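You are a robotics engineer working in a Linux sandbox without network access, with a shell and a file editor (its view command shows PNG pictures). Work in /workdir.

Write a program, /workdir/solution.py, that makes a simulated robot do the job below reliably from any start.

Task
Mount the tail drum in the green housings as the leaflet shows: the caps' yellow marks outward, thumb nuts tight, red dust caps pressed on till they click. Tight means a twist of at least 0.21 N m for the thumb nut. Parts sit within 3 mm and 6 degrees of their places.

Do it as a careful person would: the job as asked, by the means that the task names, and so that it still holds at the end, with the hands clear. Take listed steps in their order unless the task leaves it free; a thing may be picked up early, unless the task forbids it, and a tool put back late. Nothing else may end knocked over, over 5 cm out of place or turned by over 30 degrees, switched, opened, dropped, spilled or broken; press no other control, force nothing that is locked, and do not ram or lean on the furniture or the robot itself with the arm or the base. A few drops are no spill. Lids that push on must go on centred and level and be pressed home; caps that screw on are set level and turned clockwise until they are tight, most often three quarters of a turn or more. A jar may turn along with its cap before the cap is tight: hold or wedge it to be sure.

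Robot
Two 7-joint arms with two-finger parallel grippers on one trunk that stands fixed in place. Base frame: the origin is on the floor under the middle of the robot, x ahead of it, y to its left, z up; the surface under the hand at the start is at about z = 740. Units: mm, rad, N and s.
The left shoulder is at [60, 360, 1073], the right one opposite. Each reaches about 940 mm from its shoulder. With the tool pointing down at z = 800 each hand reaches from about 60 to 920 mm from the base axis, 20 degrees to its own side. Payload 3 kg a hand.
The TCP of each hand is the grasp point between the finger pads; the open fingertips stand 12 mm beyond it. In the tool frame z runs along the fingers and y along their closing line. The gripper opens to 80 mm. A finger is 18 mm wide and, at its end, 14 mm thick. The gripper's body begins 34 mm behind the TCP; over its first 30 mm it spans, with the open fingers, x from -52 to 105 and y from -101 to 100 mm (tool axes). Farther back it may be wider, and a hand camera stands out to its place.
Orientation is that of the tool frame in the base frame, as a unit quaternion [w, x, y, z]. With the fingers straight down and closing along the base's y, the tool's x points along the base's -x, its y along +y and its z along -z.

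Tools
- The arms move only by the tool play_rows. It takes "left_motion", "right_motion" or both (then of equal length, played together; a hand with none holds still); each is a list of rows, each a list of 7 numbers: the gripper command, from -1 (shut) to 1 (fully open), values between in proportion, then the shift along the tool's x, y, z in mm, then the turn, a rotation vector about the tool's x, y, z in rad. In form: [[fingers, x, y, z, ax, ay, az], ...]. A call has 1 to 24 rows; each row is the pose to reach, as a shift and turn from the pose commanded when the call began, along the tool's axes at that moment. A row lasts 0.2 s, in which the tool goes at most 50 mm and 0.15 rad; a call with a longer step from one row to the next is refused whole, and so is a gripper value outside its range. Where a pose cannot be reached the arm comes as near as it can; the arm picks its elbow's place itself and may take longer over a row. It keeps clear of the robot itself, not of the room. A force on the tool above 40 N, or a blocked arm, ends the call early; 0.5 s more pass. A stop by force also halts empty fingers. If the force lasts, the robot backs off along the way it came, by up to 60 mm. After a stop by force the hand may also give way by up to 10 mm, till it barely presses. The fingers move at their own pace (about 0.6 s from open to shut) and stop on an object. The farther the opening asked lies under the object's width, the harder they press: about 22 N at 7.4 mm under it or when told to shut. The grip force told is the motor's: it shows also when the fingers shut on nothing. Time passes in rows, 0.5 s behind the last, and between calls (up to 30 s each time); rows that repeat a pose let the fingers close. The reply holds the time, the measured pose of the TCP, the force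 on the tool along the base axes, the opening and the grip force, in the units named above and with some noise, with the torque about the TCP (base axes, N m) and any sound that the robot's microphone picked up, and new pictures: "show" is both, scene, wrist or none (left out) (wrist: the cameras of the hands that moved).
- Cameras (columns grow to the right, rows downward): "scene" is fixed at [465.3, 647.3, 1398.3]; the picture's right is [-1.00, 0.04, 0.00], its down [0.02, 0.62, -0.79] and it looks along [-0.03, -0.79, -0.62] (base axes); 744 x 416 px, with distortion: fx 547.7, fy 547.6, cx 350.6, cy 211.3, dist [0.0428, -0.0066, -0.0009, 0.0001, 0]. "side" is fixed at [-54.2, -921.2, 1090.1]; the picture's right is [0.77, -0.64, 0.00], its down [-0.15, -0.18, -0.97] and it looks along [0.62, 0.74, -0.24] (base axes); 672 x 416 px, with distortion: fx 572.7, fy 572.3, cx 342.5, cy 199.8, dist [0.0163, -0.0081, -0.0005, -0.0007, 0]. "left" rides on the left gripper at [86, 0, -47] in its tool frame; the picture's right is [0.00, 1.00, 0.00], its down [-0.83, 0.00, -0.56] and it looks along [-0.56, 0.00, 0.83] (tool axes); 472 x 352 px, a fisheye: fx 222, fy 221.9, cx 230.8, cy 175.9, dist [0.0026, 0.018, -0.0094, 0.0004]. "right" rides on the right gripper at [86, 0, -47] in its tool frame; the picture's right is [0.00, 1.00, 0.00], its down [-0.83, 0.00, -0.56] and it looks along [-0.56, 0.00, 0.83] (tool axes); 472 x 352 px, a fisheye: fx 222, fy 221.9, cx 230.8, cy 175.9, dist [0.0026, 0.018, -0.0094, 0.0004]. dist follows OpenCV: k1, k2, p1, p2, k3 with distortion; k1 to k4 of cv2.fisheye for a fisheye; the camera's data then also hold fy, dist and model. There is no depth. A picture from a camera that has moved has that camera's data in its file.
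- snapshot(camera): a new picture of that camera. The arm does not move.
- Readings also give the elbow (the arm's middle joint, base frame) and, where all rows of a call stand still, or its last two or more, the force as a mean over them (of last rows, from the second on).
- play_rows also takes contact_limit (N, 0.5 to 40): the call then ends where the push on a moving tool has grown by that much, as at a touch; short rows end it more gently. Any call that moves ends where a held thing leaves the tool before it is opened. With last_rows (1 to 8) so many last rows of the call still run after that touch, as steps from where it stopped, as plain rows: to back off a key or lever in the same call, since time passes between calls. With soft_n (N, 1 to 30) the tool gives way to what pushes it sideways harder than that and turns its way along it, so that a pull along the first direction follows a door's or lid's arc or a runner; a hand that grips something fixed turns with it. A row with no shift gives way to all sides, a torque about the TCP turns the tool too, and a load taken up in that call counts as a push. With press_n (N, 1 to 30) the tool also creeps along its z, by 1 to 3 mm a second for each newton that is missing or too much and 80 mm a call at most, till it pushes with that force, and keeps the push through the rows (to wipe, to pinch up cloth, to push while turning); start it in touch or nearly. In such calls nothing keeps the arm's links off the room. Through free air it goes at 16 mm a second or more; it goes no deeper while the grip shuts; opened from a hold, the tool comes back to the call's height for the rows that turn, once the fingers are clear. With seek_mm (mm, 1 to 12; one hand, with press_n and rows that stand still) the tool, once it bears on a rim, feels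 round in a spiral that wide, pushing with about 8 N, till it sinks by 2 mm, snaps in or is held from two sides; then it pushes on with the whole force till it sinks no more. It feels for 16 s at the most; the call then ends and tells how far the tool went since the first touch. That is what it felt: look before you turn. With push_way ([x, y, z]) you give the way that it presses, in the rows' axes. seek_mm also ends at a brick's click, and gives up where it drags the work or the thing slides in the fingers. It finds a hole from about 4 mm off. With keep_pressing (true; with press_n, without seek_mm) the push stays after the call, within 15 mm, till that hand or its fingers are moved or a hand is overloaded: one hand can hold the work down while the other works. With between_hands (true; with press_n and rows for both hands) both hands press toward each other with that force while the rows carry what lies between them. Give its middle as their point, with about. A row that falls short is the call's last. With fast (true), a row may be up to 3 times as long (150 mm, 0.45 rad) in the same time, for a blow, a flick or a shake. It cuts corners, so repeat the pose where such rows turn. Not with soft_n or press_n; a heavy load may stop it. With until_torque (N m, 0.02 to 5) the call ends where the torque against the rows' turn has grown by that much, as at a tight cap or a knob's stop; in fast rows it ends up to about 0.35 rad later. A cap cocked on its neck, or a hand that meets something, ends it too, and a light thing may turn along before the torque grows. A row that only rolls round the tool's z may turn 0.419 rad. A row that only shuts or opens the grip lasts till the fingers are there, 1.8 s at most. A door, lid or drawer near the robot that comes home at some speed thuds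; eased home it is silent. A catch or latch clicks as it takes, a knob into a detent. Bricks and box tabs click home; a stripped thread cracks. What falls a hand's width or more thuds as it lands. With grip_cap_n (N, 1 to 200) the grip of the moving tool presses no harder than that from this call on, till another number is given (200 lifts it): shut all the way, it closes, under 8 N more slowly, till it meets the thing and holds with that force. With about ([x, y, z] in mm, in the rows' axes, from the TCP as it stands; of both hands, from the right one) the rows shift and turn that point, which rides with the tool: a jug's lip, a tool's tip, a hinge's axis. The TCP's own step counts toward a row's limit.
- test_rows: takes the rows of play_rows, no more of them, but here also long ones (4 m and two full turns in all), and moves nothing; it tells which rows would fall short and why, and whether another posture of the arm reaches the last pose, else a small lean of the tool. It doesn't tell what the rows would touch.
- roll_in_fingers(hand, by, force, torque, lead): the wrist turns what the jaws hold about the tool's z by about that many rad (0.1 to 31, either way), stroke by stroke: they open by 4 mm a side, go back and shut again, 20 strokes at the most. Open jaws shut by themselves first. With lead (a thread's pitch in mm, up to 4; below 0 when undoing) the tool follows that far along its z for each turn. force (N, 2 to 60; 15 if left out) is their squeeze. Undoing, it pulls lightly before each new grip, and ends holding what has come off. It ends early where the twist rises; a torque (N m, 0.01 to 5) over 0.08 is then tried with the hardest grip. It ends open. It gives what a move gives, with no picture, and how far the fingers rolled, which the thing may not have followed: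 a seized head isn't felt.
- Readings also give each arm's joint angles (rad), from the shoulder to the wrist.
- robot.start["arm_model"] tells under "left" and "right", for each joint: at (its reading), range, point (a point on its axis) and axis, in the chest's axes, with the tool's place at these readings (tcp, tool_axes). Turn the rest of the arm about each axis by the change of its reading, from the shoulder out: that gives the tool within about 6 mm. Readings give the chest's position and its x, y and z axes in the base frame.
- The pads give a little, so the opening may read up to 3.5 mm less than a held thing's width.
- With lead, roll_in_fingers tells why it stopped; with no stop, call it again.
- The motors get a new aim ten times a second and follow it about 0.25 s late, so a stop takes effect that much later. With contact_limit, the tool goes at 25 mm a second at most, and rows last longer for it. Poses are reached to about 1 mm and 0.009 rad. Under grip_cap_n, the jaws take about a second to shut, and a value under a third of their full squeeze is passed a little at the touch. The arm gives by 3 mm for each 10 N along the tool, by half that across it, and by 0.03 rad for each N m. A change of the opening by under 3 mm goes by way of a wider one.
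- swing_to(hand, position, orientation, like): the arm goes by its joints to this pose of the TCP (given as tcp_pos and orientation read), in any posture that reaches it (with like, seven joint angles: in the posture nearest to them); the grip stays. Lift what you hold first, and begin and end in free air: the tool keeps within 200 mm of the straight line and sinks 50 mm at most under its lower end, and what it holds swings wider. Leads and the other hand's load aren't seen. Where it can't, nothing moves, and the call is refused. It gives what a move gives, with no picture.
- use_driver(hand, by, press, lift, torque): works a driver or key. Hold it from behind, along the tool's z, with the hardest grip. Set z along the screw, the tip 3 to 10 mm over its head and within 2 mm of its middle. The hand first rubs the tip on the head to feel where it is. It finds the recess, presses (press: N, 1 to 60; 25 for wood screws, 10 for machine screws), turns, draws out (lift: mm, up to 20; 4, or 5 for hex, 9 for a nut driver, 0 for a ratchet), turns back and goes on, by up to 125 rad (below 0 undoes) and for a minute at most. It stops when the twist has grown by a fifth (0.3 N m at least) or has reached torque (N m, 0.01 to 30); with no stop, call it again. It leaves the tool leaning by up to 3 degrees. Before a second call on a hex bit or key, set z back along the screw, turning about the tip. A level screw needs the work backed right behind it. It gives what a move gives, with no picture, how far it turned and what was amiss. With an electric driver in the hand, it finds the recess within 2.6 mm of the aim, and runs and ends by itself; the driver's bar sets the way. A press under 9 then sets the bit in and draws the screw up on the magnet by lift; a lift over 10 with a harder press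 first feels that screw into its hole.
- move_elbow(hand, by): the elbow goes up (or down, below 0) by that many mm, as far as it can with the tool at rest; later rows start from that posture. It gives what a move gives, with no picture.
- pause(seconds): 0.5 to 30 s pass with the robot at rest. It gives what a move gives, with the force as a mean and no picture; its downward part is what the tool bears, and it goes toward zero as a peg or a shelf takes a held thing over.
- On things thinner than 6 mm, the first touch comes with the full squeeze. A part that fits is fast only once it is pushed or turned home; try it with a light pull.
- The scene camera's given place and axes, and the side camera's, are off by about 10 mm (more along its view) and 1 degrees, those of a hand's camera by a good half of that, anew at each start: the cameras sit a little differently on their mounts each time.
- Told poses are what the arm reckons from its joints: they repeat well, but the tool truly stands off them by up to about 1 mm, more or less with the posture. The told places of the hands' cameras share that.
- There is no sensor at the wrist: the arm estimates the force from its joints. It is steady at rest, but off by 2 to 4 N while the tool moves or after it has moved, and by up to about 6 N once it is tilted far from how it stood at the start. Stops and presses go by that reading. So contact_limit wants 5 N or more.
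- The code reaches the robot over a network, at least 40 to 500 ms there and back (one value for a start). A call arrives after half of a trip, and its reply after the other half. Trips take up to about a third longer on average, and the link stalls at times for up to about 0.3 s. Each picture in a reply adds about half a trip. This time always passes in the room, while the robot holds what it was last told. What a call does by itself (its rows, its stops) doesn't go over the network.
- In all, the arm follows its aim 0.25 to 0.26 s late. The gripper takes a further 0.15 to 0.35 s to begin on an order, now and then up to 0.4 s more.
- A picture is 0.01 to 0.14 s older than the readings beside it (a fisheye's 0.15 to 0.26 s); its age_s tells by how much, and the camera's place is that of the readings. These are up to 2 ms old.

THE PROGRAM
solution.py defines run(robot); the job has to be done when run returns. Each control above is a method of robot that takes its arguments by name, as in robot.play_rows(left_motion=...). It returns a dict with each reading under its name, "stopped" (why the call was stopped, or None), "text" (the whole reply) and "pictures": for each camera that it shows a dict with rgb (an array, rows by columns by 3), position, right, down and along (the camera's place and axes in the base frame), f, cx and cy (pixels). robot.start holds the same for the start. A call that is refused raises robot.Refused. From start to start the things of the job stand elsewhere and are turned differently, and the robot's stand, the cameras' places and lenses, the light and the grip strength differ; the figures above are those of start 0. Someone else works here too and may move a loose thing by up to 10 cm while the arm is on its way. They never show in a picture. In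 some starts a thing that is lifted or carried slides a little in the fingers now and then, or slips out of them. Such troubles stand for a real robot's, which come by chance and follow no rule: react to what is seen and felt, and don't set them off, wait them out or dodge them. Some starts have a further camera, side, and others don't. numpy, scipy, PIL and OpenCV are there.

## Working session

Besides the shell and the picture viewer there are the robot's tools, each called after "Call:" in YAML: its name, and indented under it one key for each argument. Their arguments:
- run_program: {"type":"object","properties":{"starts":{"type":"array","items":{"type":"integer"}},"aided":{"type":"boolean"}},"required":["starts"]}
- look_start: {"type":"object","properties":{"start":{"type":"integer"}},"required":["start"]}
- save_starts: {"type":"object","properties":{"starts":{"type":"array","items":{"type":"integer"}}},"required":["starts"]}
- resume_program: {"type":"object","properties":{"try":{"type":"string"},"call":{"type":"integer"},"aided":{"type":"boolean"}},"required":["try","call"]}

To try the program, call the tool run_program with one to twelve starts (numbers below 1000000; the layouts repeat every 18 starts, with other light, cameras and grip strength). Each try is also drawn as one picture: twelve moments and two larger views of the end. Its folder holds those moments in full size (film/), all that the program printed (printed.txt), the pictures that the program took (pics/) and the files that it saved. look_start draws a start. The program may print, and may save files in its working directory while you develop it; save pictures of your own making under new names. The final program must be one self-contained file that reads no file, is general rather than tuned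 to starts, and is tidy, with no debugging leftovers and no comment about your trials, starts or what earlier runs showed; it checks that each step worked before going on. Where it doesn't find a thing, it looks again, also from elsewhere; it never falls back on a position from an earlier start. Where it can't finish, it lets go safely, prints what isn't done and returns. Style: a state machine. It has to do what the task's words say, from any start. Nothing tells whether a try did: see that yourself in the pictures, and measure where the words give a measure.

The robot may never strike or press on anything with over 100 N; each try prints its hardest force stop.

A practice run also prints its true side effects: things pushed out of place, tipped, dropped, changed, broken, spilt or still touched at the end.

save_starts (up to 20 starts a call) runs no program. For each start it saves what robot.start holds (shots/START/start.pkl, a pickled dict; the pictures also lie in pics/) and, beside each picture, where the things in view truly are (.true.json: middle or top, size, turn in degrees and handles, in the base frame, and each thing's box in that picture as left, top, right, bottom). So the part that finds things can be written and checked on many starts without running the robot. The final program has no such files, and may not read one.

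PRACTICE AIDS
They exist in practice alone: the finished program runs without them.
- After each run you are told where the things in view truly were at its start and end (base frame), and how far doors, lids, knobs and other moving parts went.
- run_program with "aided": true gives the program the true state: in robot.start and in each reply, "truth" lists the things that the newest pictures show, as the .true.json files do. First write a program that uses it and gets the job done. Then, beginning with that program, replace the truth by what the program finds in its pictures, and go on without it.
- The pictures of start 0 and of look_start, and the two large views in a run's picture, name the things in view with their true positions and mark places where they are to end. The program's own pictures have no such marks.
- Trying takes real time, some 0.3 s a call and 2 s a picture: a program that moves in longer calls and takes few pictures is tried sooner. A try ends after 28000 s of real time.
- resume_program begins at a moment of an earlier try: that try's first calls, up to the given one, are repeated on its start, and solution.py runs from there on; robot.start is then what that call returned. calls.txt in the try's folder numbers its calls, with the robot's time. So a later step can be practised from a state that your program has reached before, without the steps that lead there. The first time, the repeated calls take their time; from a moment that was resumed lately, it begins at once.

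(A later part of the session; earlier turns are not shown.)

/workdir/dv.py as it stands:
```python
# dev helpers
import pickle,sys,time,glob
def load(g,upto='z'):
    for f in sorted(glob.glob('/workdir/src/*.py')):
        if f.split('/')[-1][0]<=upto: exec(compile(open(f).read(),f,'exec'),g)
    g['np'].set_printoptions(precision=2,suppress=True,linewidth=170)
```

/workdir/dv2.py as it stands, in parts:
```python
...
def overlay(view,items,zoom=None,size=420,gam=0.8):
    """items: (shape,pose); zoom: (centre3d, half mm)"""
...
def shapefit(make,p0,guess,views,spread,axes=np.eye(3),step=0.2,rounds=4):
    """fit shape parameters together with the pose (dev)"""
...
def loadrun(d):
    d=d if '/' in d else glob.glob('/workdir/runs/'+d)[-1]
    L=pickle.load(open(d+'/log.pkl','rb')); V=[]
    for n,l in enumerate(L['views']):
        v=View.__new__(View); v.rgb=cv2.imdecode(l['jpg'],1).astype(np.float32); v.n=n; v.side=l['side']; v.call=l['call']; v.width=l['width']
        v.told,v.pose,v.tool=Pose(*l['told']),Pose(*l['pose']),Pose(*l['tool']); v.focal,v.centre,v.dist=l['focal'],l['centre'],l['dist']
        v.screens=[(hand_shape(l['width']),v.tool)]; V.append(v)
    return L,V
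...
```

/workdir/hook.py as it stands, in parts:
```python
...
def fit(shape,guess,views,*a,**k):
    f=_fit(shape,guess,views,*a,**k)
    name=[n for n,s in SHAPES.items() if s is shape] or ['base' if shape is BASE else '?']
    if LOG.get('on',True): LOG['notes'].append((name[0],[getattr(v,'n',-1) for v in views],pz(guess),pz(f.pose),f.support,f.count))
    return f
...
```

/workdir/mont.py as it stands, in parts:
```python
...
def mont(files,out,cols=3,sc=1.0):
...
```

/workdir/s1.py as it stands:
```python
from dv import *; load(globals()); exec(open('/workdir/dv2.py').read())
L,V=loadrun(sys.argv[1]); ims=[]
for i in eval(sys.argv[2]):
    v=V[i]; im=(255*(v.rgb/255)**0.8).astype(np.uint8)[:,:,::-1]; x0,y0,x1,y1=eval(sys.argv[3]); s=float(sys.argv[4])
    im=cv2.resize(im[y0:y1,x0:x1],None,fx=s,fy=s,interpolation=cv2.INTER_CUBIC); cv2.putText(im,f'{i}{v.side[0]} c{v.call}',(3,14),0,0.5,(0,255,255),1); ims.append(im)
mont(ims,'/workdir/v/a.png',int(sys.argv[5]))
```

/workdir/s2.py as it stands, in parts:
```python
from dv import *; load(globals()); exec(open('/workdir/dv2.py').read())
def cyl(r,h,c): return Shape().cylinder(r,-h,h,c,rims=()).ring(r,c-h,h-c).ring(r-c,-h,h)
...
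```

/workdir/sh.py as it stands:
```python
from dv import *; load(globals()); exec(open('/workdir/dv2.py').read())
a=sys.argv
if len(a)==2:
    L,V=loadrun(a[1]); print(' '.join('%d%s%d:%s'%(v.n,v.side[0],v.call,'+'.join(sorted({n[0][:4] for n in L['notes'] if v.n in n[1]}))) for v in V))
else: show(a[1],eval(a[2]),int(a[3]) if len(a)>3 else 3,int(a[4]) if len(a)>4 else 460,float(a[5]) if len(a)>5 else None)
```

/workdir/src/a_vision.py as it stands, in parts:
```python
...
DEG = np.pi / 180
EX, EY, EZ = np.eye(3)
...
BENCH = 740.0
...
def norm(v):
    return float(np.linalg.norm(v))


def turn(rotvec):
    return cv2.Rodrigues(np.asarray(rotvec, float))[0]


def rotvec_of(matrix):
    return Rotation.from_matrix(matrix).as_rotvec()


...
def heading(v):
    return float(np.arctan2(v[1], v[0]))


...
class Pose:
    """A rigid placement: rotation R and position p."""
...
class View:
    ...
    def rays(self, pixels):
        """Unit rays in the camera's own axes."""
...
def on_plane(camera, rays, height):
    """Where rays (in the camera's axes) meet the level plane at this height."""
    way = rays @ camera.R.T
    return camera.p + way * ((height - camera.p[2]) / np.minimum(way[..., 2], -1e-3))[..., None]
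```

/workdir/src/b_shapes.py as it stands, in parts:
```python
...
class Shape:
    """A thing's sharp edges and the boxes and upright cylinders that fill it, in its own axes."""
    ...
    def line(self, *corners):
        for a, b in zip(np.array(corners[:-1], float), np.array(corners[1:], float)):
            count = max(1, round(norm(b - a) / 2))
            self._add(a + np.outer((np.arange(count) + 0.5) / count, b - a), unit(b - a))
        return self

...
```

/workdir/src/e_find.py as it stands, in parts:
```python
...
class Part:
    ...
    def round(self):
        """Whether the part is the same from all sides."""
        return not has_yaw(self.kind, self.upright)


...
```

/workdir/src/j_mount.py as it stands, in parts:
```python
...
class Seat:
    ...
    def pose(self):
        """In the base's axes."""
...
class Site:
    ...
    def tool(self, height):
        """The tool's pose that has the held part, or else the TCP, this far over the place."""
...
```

View /workdir/v/a.png

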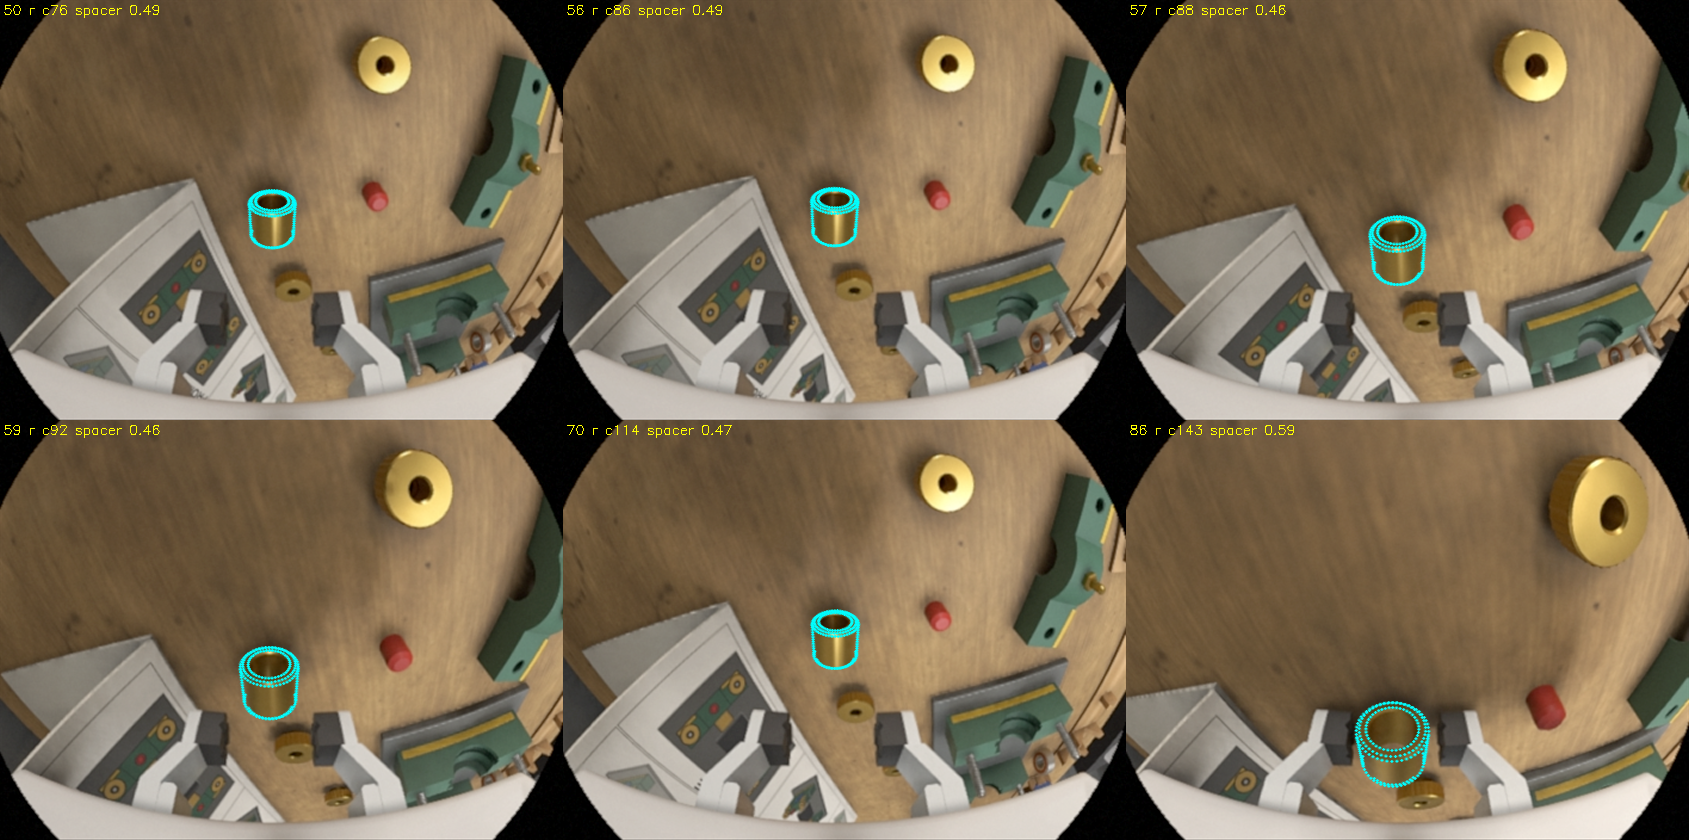

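```bash
cd /workdir; ls shots | tr '\n' ' '; ls shots/5 shots/5/pics; python - <<'E'
import json,glob
for i in range(18):
    T={}
    for f in glob.glob(f'/workdir/shots/{i}/pics/*.true.json'):
        j=json.load(open(f))
        L=j if isinstance(j,list) else j.get('things',j)
        for t in L: T[t['name'],tuple(round(x) for x in t.get('centre',t.get('top',[0])))]=t
    if i==5:
        for k,t in T.items(): print({a:b for a,b in t.items() if a!='box'})
    print(i,[(k[0],k[1],T[k].get('yaw')) for k in T if k[0] not in('tail drum','drum shaft','brass spacer','ball bearing','end disc','housing cap','thumb nut','dust cap')])
E
```

```text
0 1 10 11 12 13 14 15 16 17 2 3 4 5 6 7 8 9 shots/5:
pics
start.pkl

shots/5/pics:
000_left.json
000_left.png
000_left.true.json
000_right.json
000_right.png
000_right.true.json
000_scene.json
000_scene.png
000_scene.true.json
000_side.json
000_side.png
000_side.true.json
0 []
1 []
2 []
3 []
4 []
{'name': 'tail drum', 'centre': [531.0, 256.0, 768.0], 'size': [76.0, 56.0, 56.0], 'yaw': -23.0, 'tilt': 0, 'foot_top_z': [740.0, 796.0]}
{'name': 'drum shaft', 'centre': [369.0, -44.0, 768.0], 'size': [156.0, 16.0, 16.0], 'yaw': -94.0, 'tilt': 0, 'foot_top_z': [760.0, 776.0]}
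{'name': 'brass spacer', 'centre': [416.0, 201.0, 753.0], 'size': [25.0, 26.0, 26.0], 'yaw': -119.0, 'tilt': 0, 'foot_top_z': [740.0, 766.0]}
{'name': 'ball bearing', 'centre': [456.0, 111.0, 760.0], 'size': [14.0, 40.0, 40.0], 'yaw': -12.0, 'tilt': 0, 'foot_top_z': [740.0, 780.0]}
{'name': 'end disc', 'centre': [410.0, 245.0, 780.0], 'size': [8.0, 46.0, 46.0], 'yaw': -90.0, 'tilt': 0, 'foot_top_z': [757.0, 803.0]}
{'name': 'housing cap', 'centre': [640.0, 218.0, 763.0], 'size': [32.0, 116.0, 46.0], 'yaw': 170.0, 'tilt': 0, 'foot_top_z': [740.0, 786.0]}
{'name': 'brass spacer', 'centre': [687.0, -182.0, 753.0], 'size': [25.0, 26.0, 26.0], 'yaw': 75.0, 'tilt': 0, 'foot_top_z': [740.0, 766.0]}
{'name': 'ball bearing', 'centre': [354.0, -386.0, 760.0], 'size': [14.0, 40.0, 40.0], 'yaw': -54.0, 'tilt': 0, 'foot_top_z': [740.0, 780.0]}
{'name': 'end disc', 'centre': [419.0, -295.0, 780.0], 'size': [8.0, 46.0, 46.0], 'yaw': -96.0, 'tilt': 0, 'foot_top_z': [757.0, 803.0]}
{'name': 'housing cap', 'centre': [526.0, -195.0, 763.0], 'size': [32.0, 116.0, 46.0], 'yaw': 159.0, 'tilt': 0, 'foot_top_z': [740.0, 786.0]}
{'name': 'dust cap', 'centre': [483.0, 222.0, 748.0], 'size': [14.0, 14.0, 16.0], 'yaw': -114.0, 'tilt': 0, 'foot_top_z': [740.0, 756.0]}
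{'name': 'thumb nut', 'centre': [347.0, 377.0, 747.0], 'size': [28.0, 28.0, 15.0], 'yaw': -33.0, 'tilt': 0, 'foot_top_z': [740.0, 755.0]}
{'name': 'thumb nut', 'centre': [672.0, 7.0, 747.0], 'size': [28.0, 28.0, 15.0], 'yaw': -60.0, 'tilt': 0, 'foot_top_z': [740.0, 755.0]}
{'name': 'dust cap', 'centre': [623.0, -177.0, 748.0], 'size': [14.0, 14.0, 16.0], 'yaw': 131.0, 'tilt': 0, 'foot_top_z': [740.0, 756.0]}
{'name': 'thumb nut', 'centre': [612.0, -254.0, 747.0], 'size': [28.0, 28.0, 15.0], 'yaw': -85.0, 'tilt': 0, 'foot_top_z': [740.0, 755.0]}
{'name': 'thumb nut', 'centre': [690.0, -112.0, 747.0], 'size': [28.0, 28.0, 15.0], 'yaw': 178.0, 'tilt': 0, 'foot_top_z': [740.0, 755.0]}
5 []
6 []
7 []
8 []
9 []
10 []
11 []
12 []
13 []
14 []
15 []
16 []
17 []
```

```bash
cd /workdir; cat mont.py; cat ortho.py | head -30; python - <<'E'
import cv2,numpy as np
from mont import mont
ims=[]
for i in range(18):
    im=cv2.imread(f'/workdir/shots/{i}/pics/000_scene.png'); im=cv2.resize(im,None,fx=0.66,fy=0.66,interpolation=cv2.INTER_AREA); cv2.putText(im,str(i),(4,20),0,0.7,(0,255,255),2); ims.append(im)
mont(ims,'/workdir/v/a.png',4)
E
```

```text
import sys,cv2,numpy as np
def mont(files,out,cols=3,sc=1.0):
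    ims=[cv2.imread(f) if isinstance(f,str) else f for f in files]
    if sc!=1: ims=[cv2.resize(i,None,fx=sc,fy=sc,interpolation=cv2.INTER_CUBIC if sc>1 else cv2.INTER_AREA) for i in ims]
    h=max(i.shape[0] for i in ims); w=max(i.shape[1] for i in ims)
    rows=(len(ims)+cols-1)//cols
    M=np.zeros((rows*h,cols*w,3),np.uint8)
    for k,i in enumerate(ims):
        i=i.copy()
        if isinstance(files[k],str): cv2.putText(i,files[k].split('/')[-1][:-4],(3,14),0,0.5,(0,255,255),1)
        M[k//cols*h:k//cols*h+i.shape[0],k%cols*w:k%cols*w+i.shape[1]]=i
    cv2.imwrite(out,M)
if __name__=='__main__':
    mont(sys.argv[4:],sys.argv[1],int(sys.argv[2]),float(sys.argv[3]))
from dv import *; load(globals()); exec(open('dv2.py').read())
ims=[]
for i in (4,5,7,9,13,16):
    V,T=dataset(i)
    for k,p in T:
        if k not in('disc',): continue
        a=p.axis*np.sign(p.axis[1]); b=np.cross(a,EZ)
        s=np.arange(-130,170,0.7); t=np.arange(-60,60,0.7)
        G=np.array([*p.p[:2],BENCH+3])+(-s[None,:,None]+40)*a+(-t[:,None,None])*b
        c=np.array([*p.p[:2],BENCH])+50*a
        v=min([v for v in V if sample(v.clear,v.project(G[::8,::8])).mean()>.8] or V,key=lambda v:norm(v.pose.p-c))
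        im=np.ascontiguousarray((255*(sample(v.rgb,v.project(G),cv2.INTER_CUBIC).clip(0,255)/255)**.9).astype(np.uint8)[:,:,::-1])
        for q in range(-50,170,50): u=int((170-q)/.7); cv2.line(im,(u,0),(u,8),(255,255,0)); cv2.putText(im,str(q),(u+2,12),0,.35,(255,255,0))
        for q in (-25,0,25): u=int((60-q)/.7); cv2.line(im,(0,u),(8,u),(255,255,0))
        cv2.putText(im,str(i),(2,165),0,.5,(0,255,255)); ims.append(im)
mont(ims,'v/a.png',3)
```

View /workdir/v/a.png

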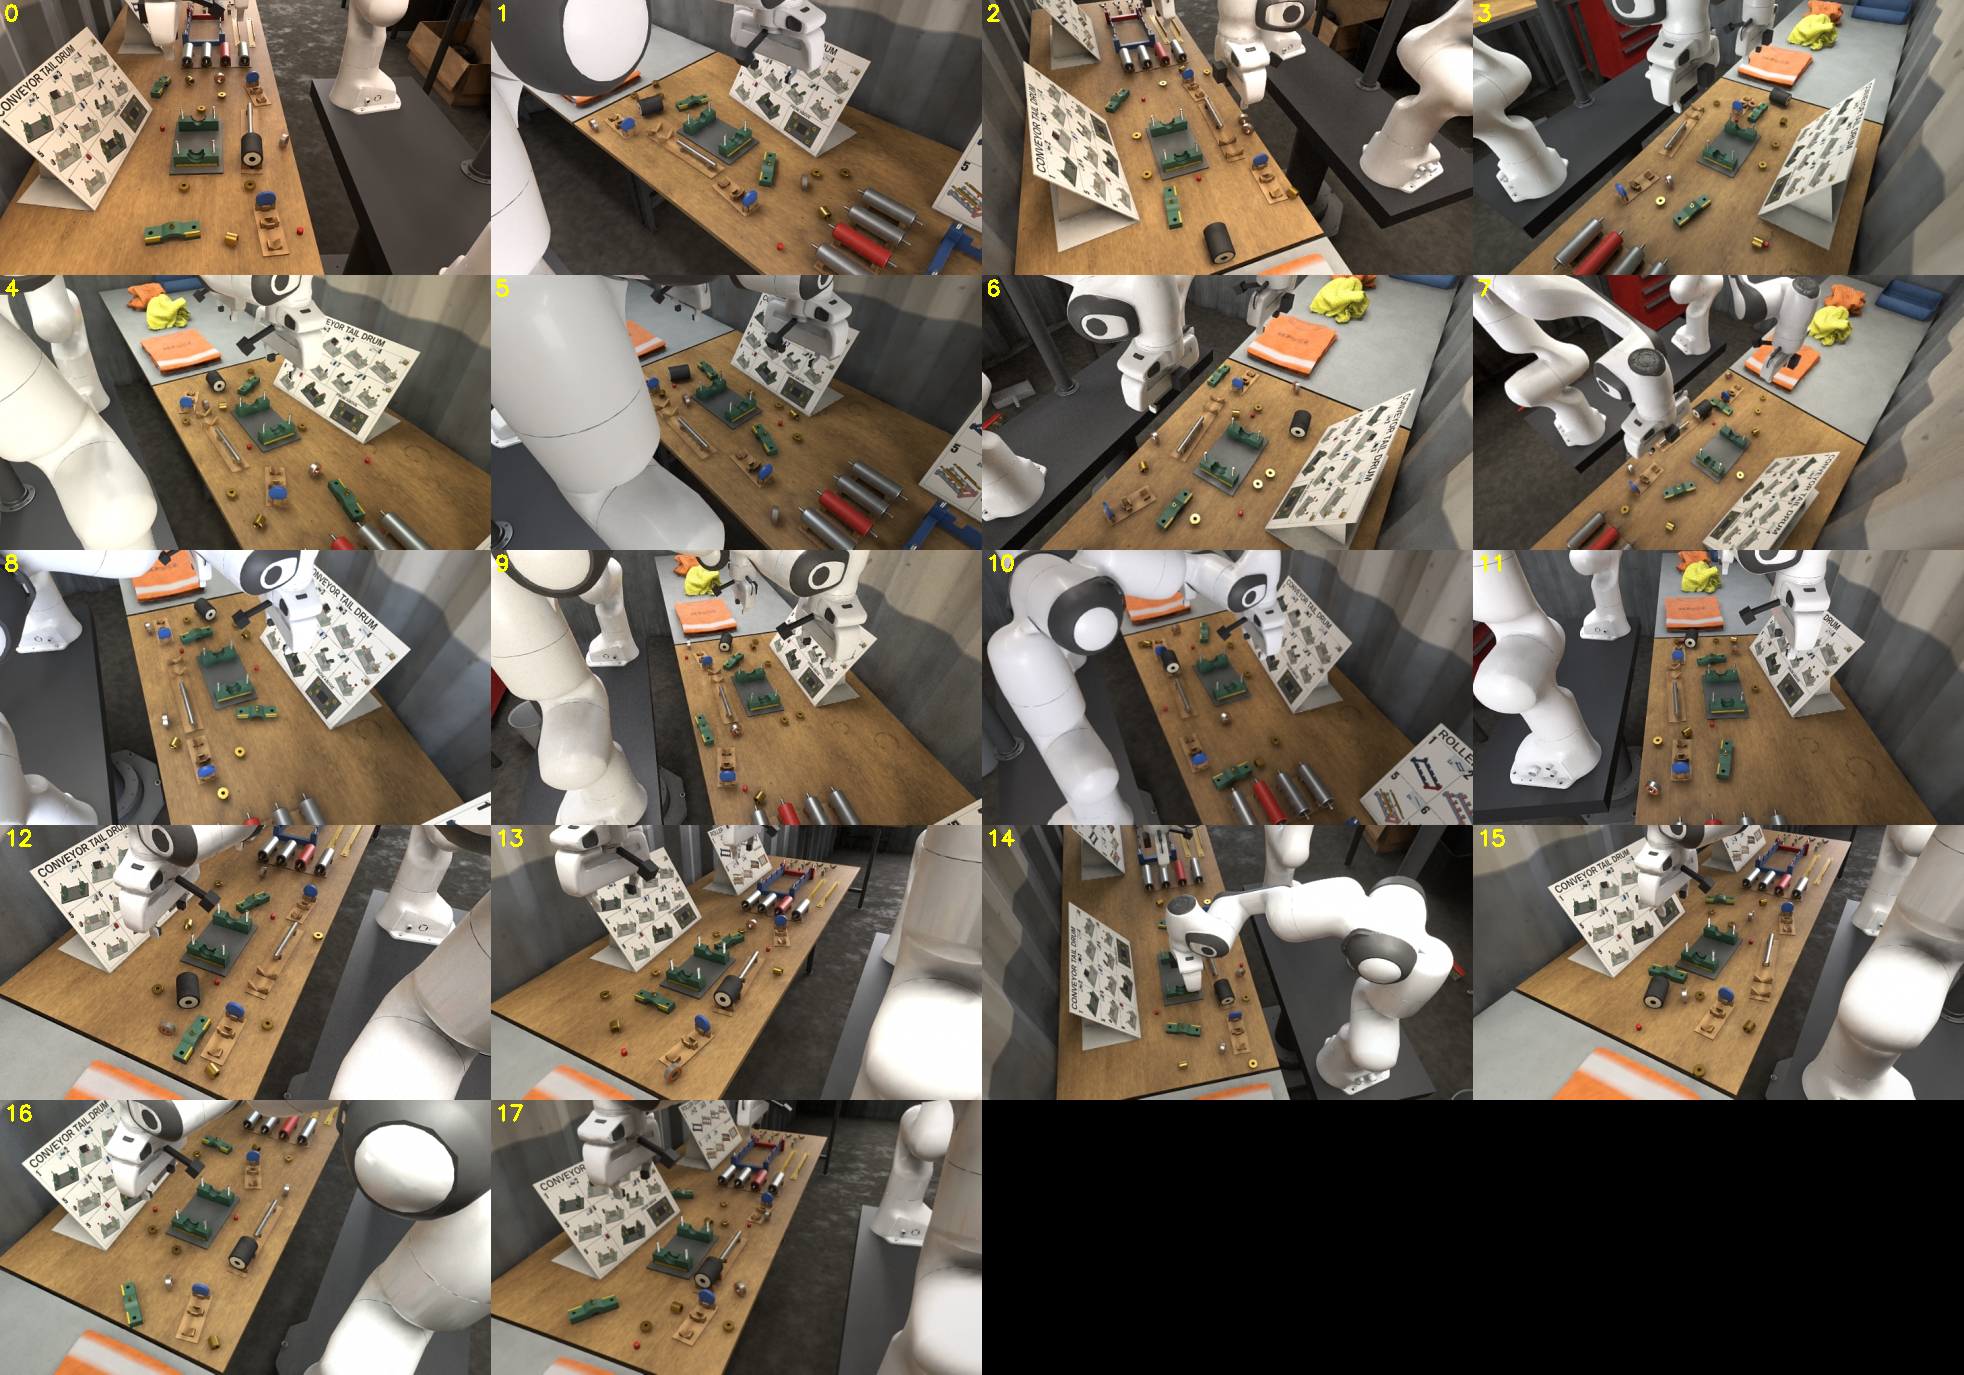

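```bash
cd /workdir; python - <<'E'
from dv import *; load(globals()); exec(open('/workdir/dv2.py').read())
L,V=loadrun('021_start5')
ims=[]
for i in [0,1,18,19,20,21,22,23,24]:
    im=V[i].rgb.astype(np.uint8)[:,:,::-1].copy(); im=cv2.resize(im,None,fx=1.35,fy=1.35,interpolation=cv2.INTER_CUBIC); cv2.putText(im,str(i),(4,20),0,0.7,(0,255,255),2); ims.append(im); print(i,V[i].tool.p)
mont(ims,'/workdir/v/a.png',3)
E
```

```text
0 [ 479.7  230.  1020.6]
1 [ 479.1 -229.9 1020.3]
18 [429.22 359.75 999.07]
19 [ 429.86 -111.66  999.63]
20 [ 618.75  358.48 1000.83]
21 [ 619.49 -111.69 1000.34]
22 [620.09 128.67 999.08]
23 [ 620.09 -340.6  1000.  ]
24 [428.68 129.26 999.35]
```

View /workdir/v/a.png

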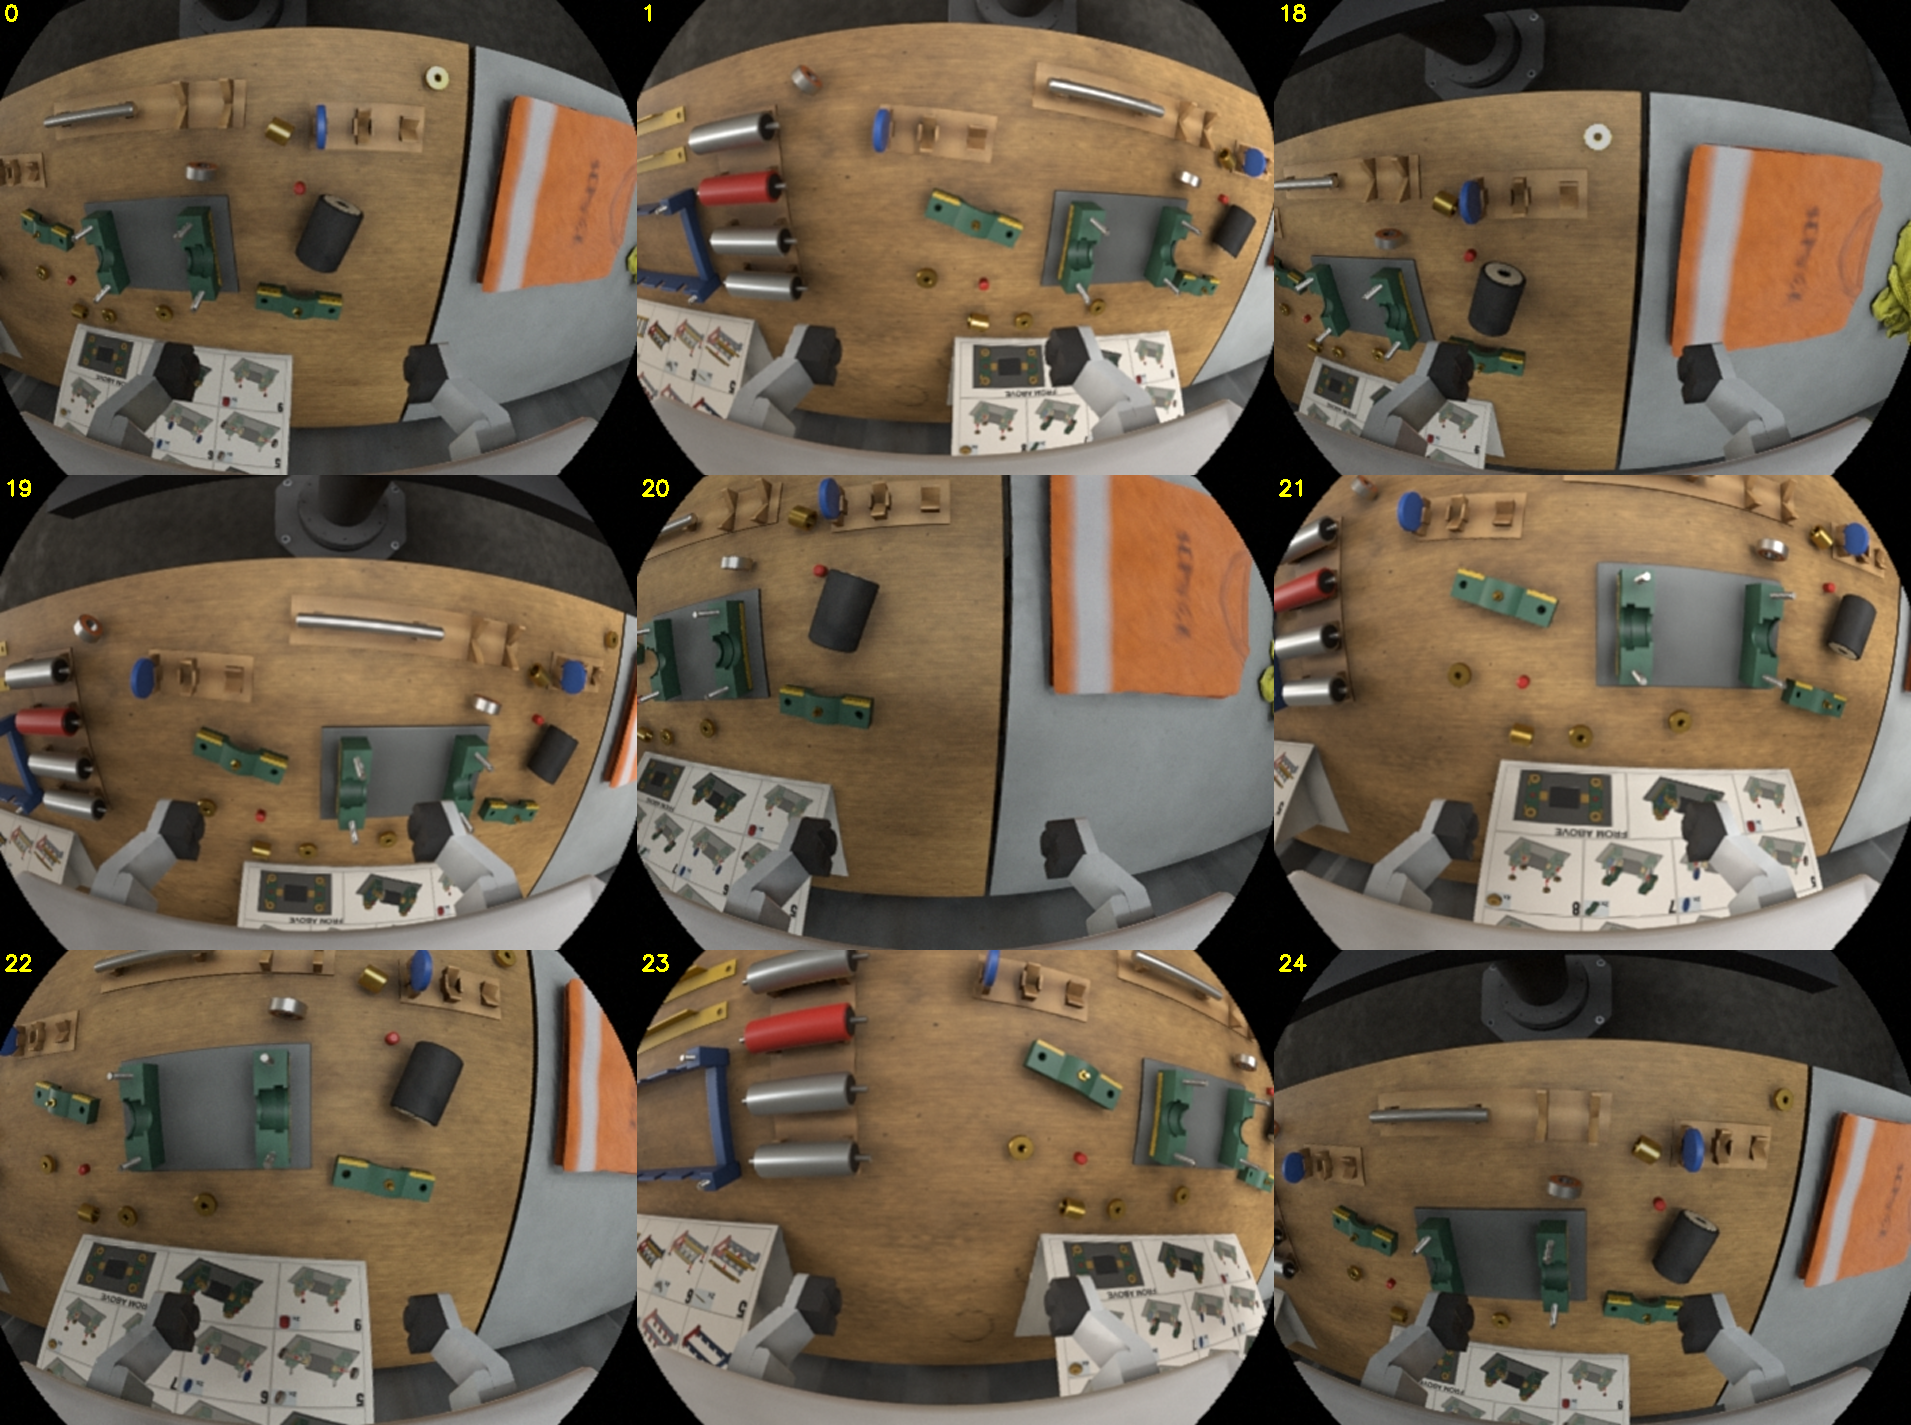

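```bash
cd /workdir; cat > s2.py <<'E'
from dv import *; load(globals()); exec(open('/workdir/dv2.py').read())
L,V=loadrun('021_start5')
def P(i,x,y): return on_plane(V[i].pose,V[i].rays(np.array([x,y])),BENCH)
a,b=P(22,63,211),P(22,270.4,231); print(a,b,P(21,169,212),P(21,381,218.5),norm(a-b))
def make(w,slant,h,d):
    s=Shape(); u=np.array([np.cos(slant*DEG),0,np.sin(slant*DEG)])*h
    return s.line(u+[0,-w,0],[0,-w,0],[0,w,0],u+[0,w,0],u+[0,-w,0])
g=Pose((a+b)/2,turn((heading(b-a)-np.pi/2)*EZ))
for sl in (50,55,60,65):
    f=fit(make(norm(a-b)/2,sl,180,0),g,V[18:26],[3,3,.5,.1,6,2],g.R,reaches=(8,6,4,3,2,1.5)); print(sl,f.pose.p,rotvec_of(f.pose.R)/DEG,f.support)
p,f=shapefit(lambda w,s:make(w,s,180,0),[norm(a-b)/2,58],f.pose.__class__(f.pose.p,g.R),V[18:26],[3,3,.5,.1,.1,2],g.R); print(p,f.pose.p,f.support)
items=[(make(*p,h,0),f.pose) for h in (200,240,280)]
mont([overlay(V[i],items,None,500) for i in (22,21,56,57)],'/workdir/v/a.png',2)
E
python s2.py
```

```text
[ 732.8  -216.09  740.  ] [758.78 206.62 740.  ] [ 731.  -216.6  740. ] [759.5  208.08 740.  ] 423.5101018543438
50 [742.33  -5.74 740.22] [ -0.36 -11.53  -3.7 ] 0.7768004033977347
55 [742.37  -5.87 740.19] [-0.21 -6.72 -3.7 ] 0.7765909367794606
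60 [742.41  -5.95 740.17] [-0.06 -1.9  -3.7 ] 0.7747950243845521
65 [742.44  -5.98 740.15] [ 0.09  2.97 -3.7 ] 0.7740426302076467
[212.11  60.7 ] [741.39  -5.77 741.32] 0.8048425466539648
```

View /workdir/v/a.png

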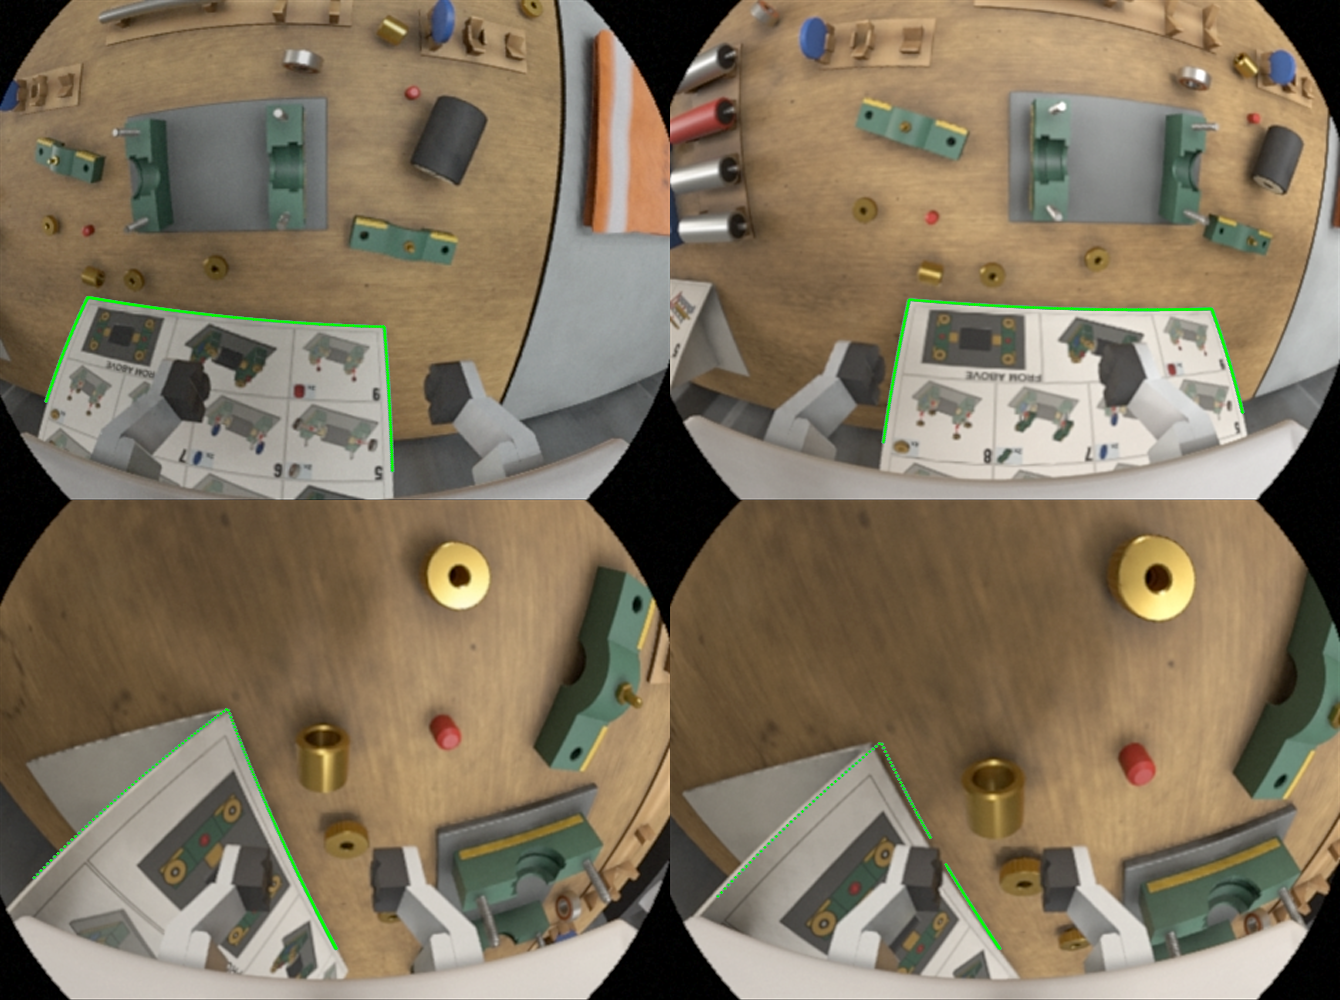

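```bash
cd /workdir; grep -n -E 'SCAN 1|heard' runs/021_start5/printed.txt | cut -c1-200; awk '/SCAN 1 \(-1.6, 0\)/,/STATE DISCS/' runs/021_start5/printed.txt | cut -c1-200; python sh.py 021_start5 | tr ' ' '\n' | sed -n 272,286p | tr '\n' ' '; python s1.py 021_start5 "range(274,286)" "(0,0,472,352)" 1 4
```

```text
242:SCAN 1 (0, 0) 0.0 0.25 0.0 depth 9.6 axis [509.22  -2.43 984.44] err [-1.1   0.47]
250:SCAN 1 (0, 0.8) 0.0 0.25 0.0 depth 9.4 axis [508.09  -2.16 984.52] err [-0.73  0.22]
258:SCAN 1 (0, -0.8) 0.0 None 0.0 depth 9.3 axis [508.91  -1.38 985.5 ] err [-0.27 -0.06]
266:SCAN 1 (0, 1.6) 0.0 0.25 0.0 depth 8.7 axis [507.96  -2.79 984.34] err [-1.19 -0.23]
274:SCAN 1 (0, -1.6) -1.0 0.0 0.0 depth 8.3 axis [509.08  -0.61 984.08] err [-1.11  0.46]
282:SCAN 1 (0.8, 0) 0.0 -1.25 -1.25 depth 9.3 axis [508.07  -1.9  985.92] err [-1.2  -0.51]
290:SCAN 1 (-0.8, 0) 1.5 0.0 1.0 depth 8.2 axis [507.84  -1.14 983.78] err [-1.15 -0.42]
298:SCAN 1 (1.6, 0) -1.0 None 0.0 depth 9.3 axis [507.98  -1.5  985.8 ] err [-0.96 -0.41]
306:SCAN 1 (-1.6, 0) 0.25 -1.0 0.0 depth 8.5 axis [507.99  -1.52 982.24] err [ 0.07 -0.3 ]
SCAN 1 (-1.6, 0) 0.25 -1.0 0.0 depth 8.5 axis [507.99  -1.52 982.24] err [ 0.07 -0.3 ]
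   near v275 0.0 shaft 0.2 [0.98]
   hold v276 bearing  [ 0.42  0.   -0.24] firm [ 0.68  0.09 -0.01] free [ 1.3   0.12 -0.41] ax [ 0.   -0.    0.08] 0.71
   hold v277 bearing  [ 0.42  0.   -0.24] firm [0.64 0.11 0.01] free [ 1.29  0.15 -0.41] ax [0.   0.   0.07] 0.69
   aim mismatch [-0.44  0.44  0.93]
   near v279 -1.0 shaft 0.2 [0.73]
   near v280 -1.0 shaft 0.2 [0.72]
   rings {('spacer', 1): 51.9, ('spacer', -1): -50.8, ('bearing', -1): -70.8, ('bearing', 1): 76.5}
STATE SEAT t698 call 451
   base v281 [560.69  20.02 783.99] -0.09 0.72 1
   base v282 [560.67  19.91 784.6 ] -0.11 0.69 2
   lowered drum -1.1
   base v283 [560.46  19.96 784.44] -0.14 0.73 1
   find v283 drum [-0.07  0.87 -1.71] 0.46
STATE DISCS t718 call 460
271r435:bear+drum+shaf 272r437: 273l438:drum 274l440:drum 275l442:drum 276r443:bear+drum+shaf 277r444:bear+drum+shaf 278r446: 279l447:drum 280l449:drum 281l455:base+drum 282l456:base+drum 283l460:base+drum 284l461:base 285l466:base+bear 
```

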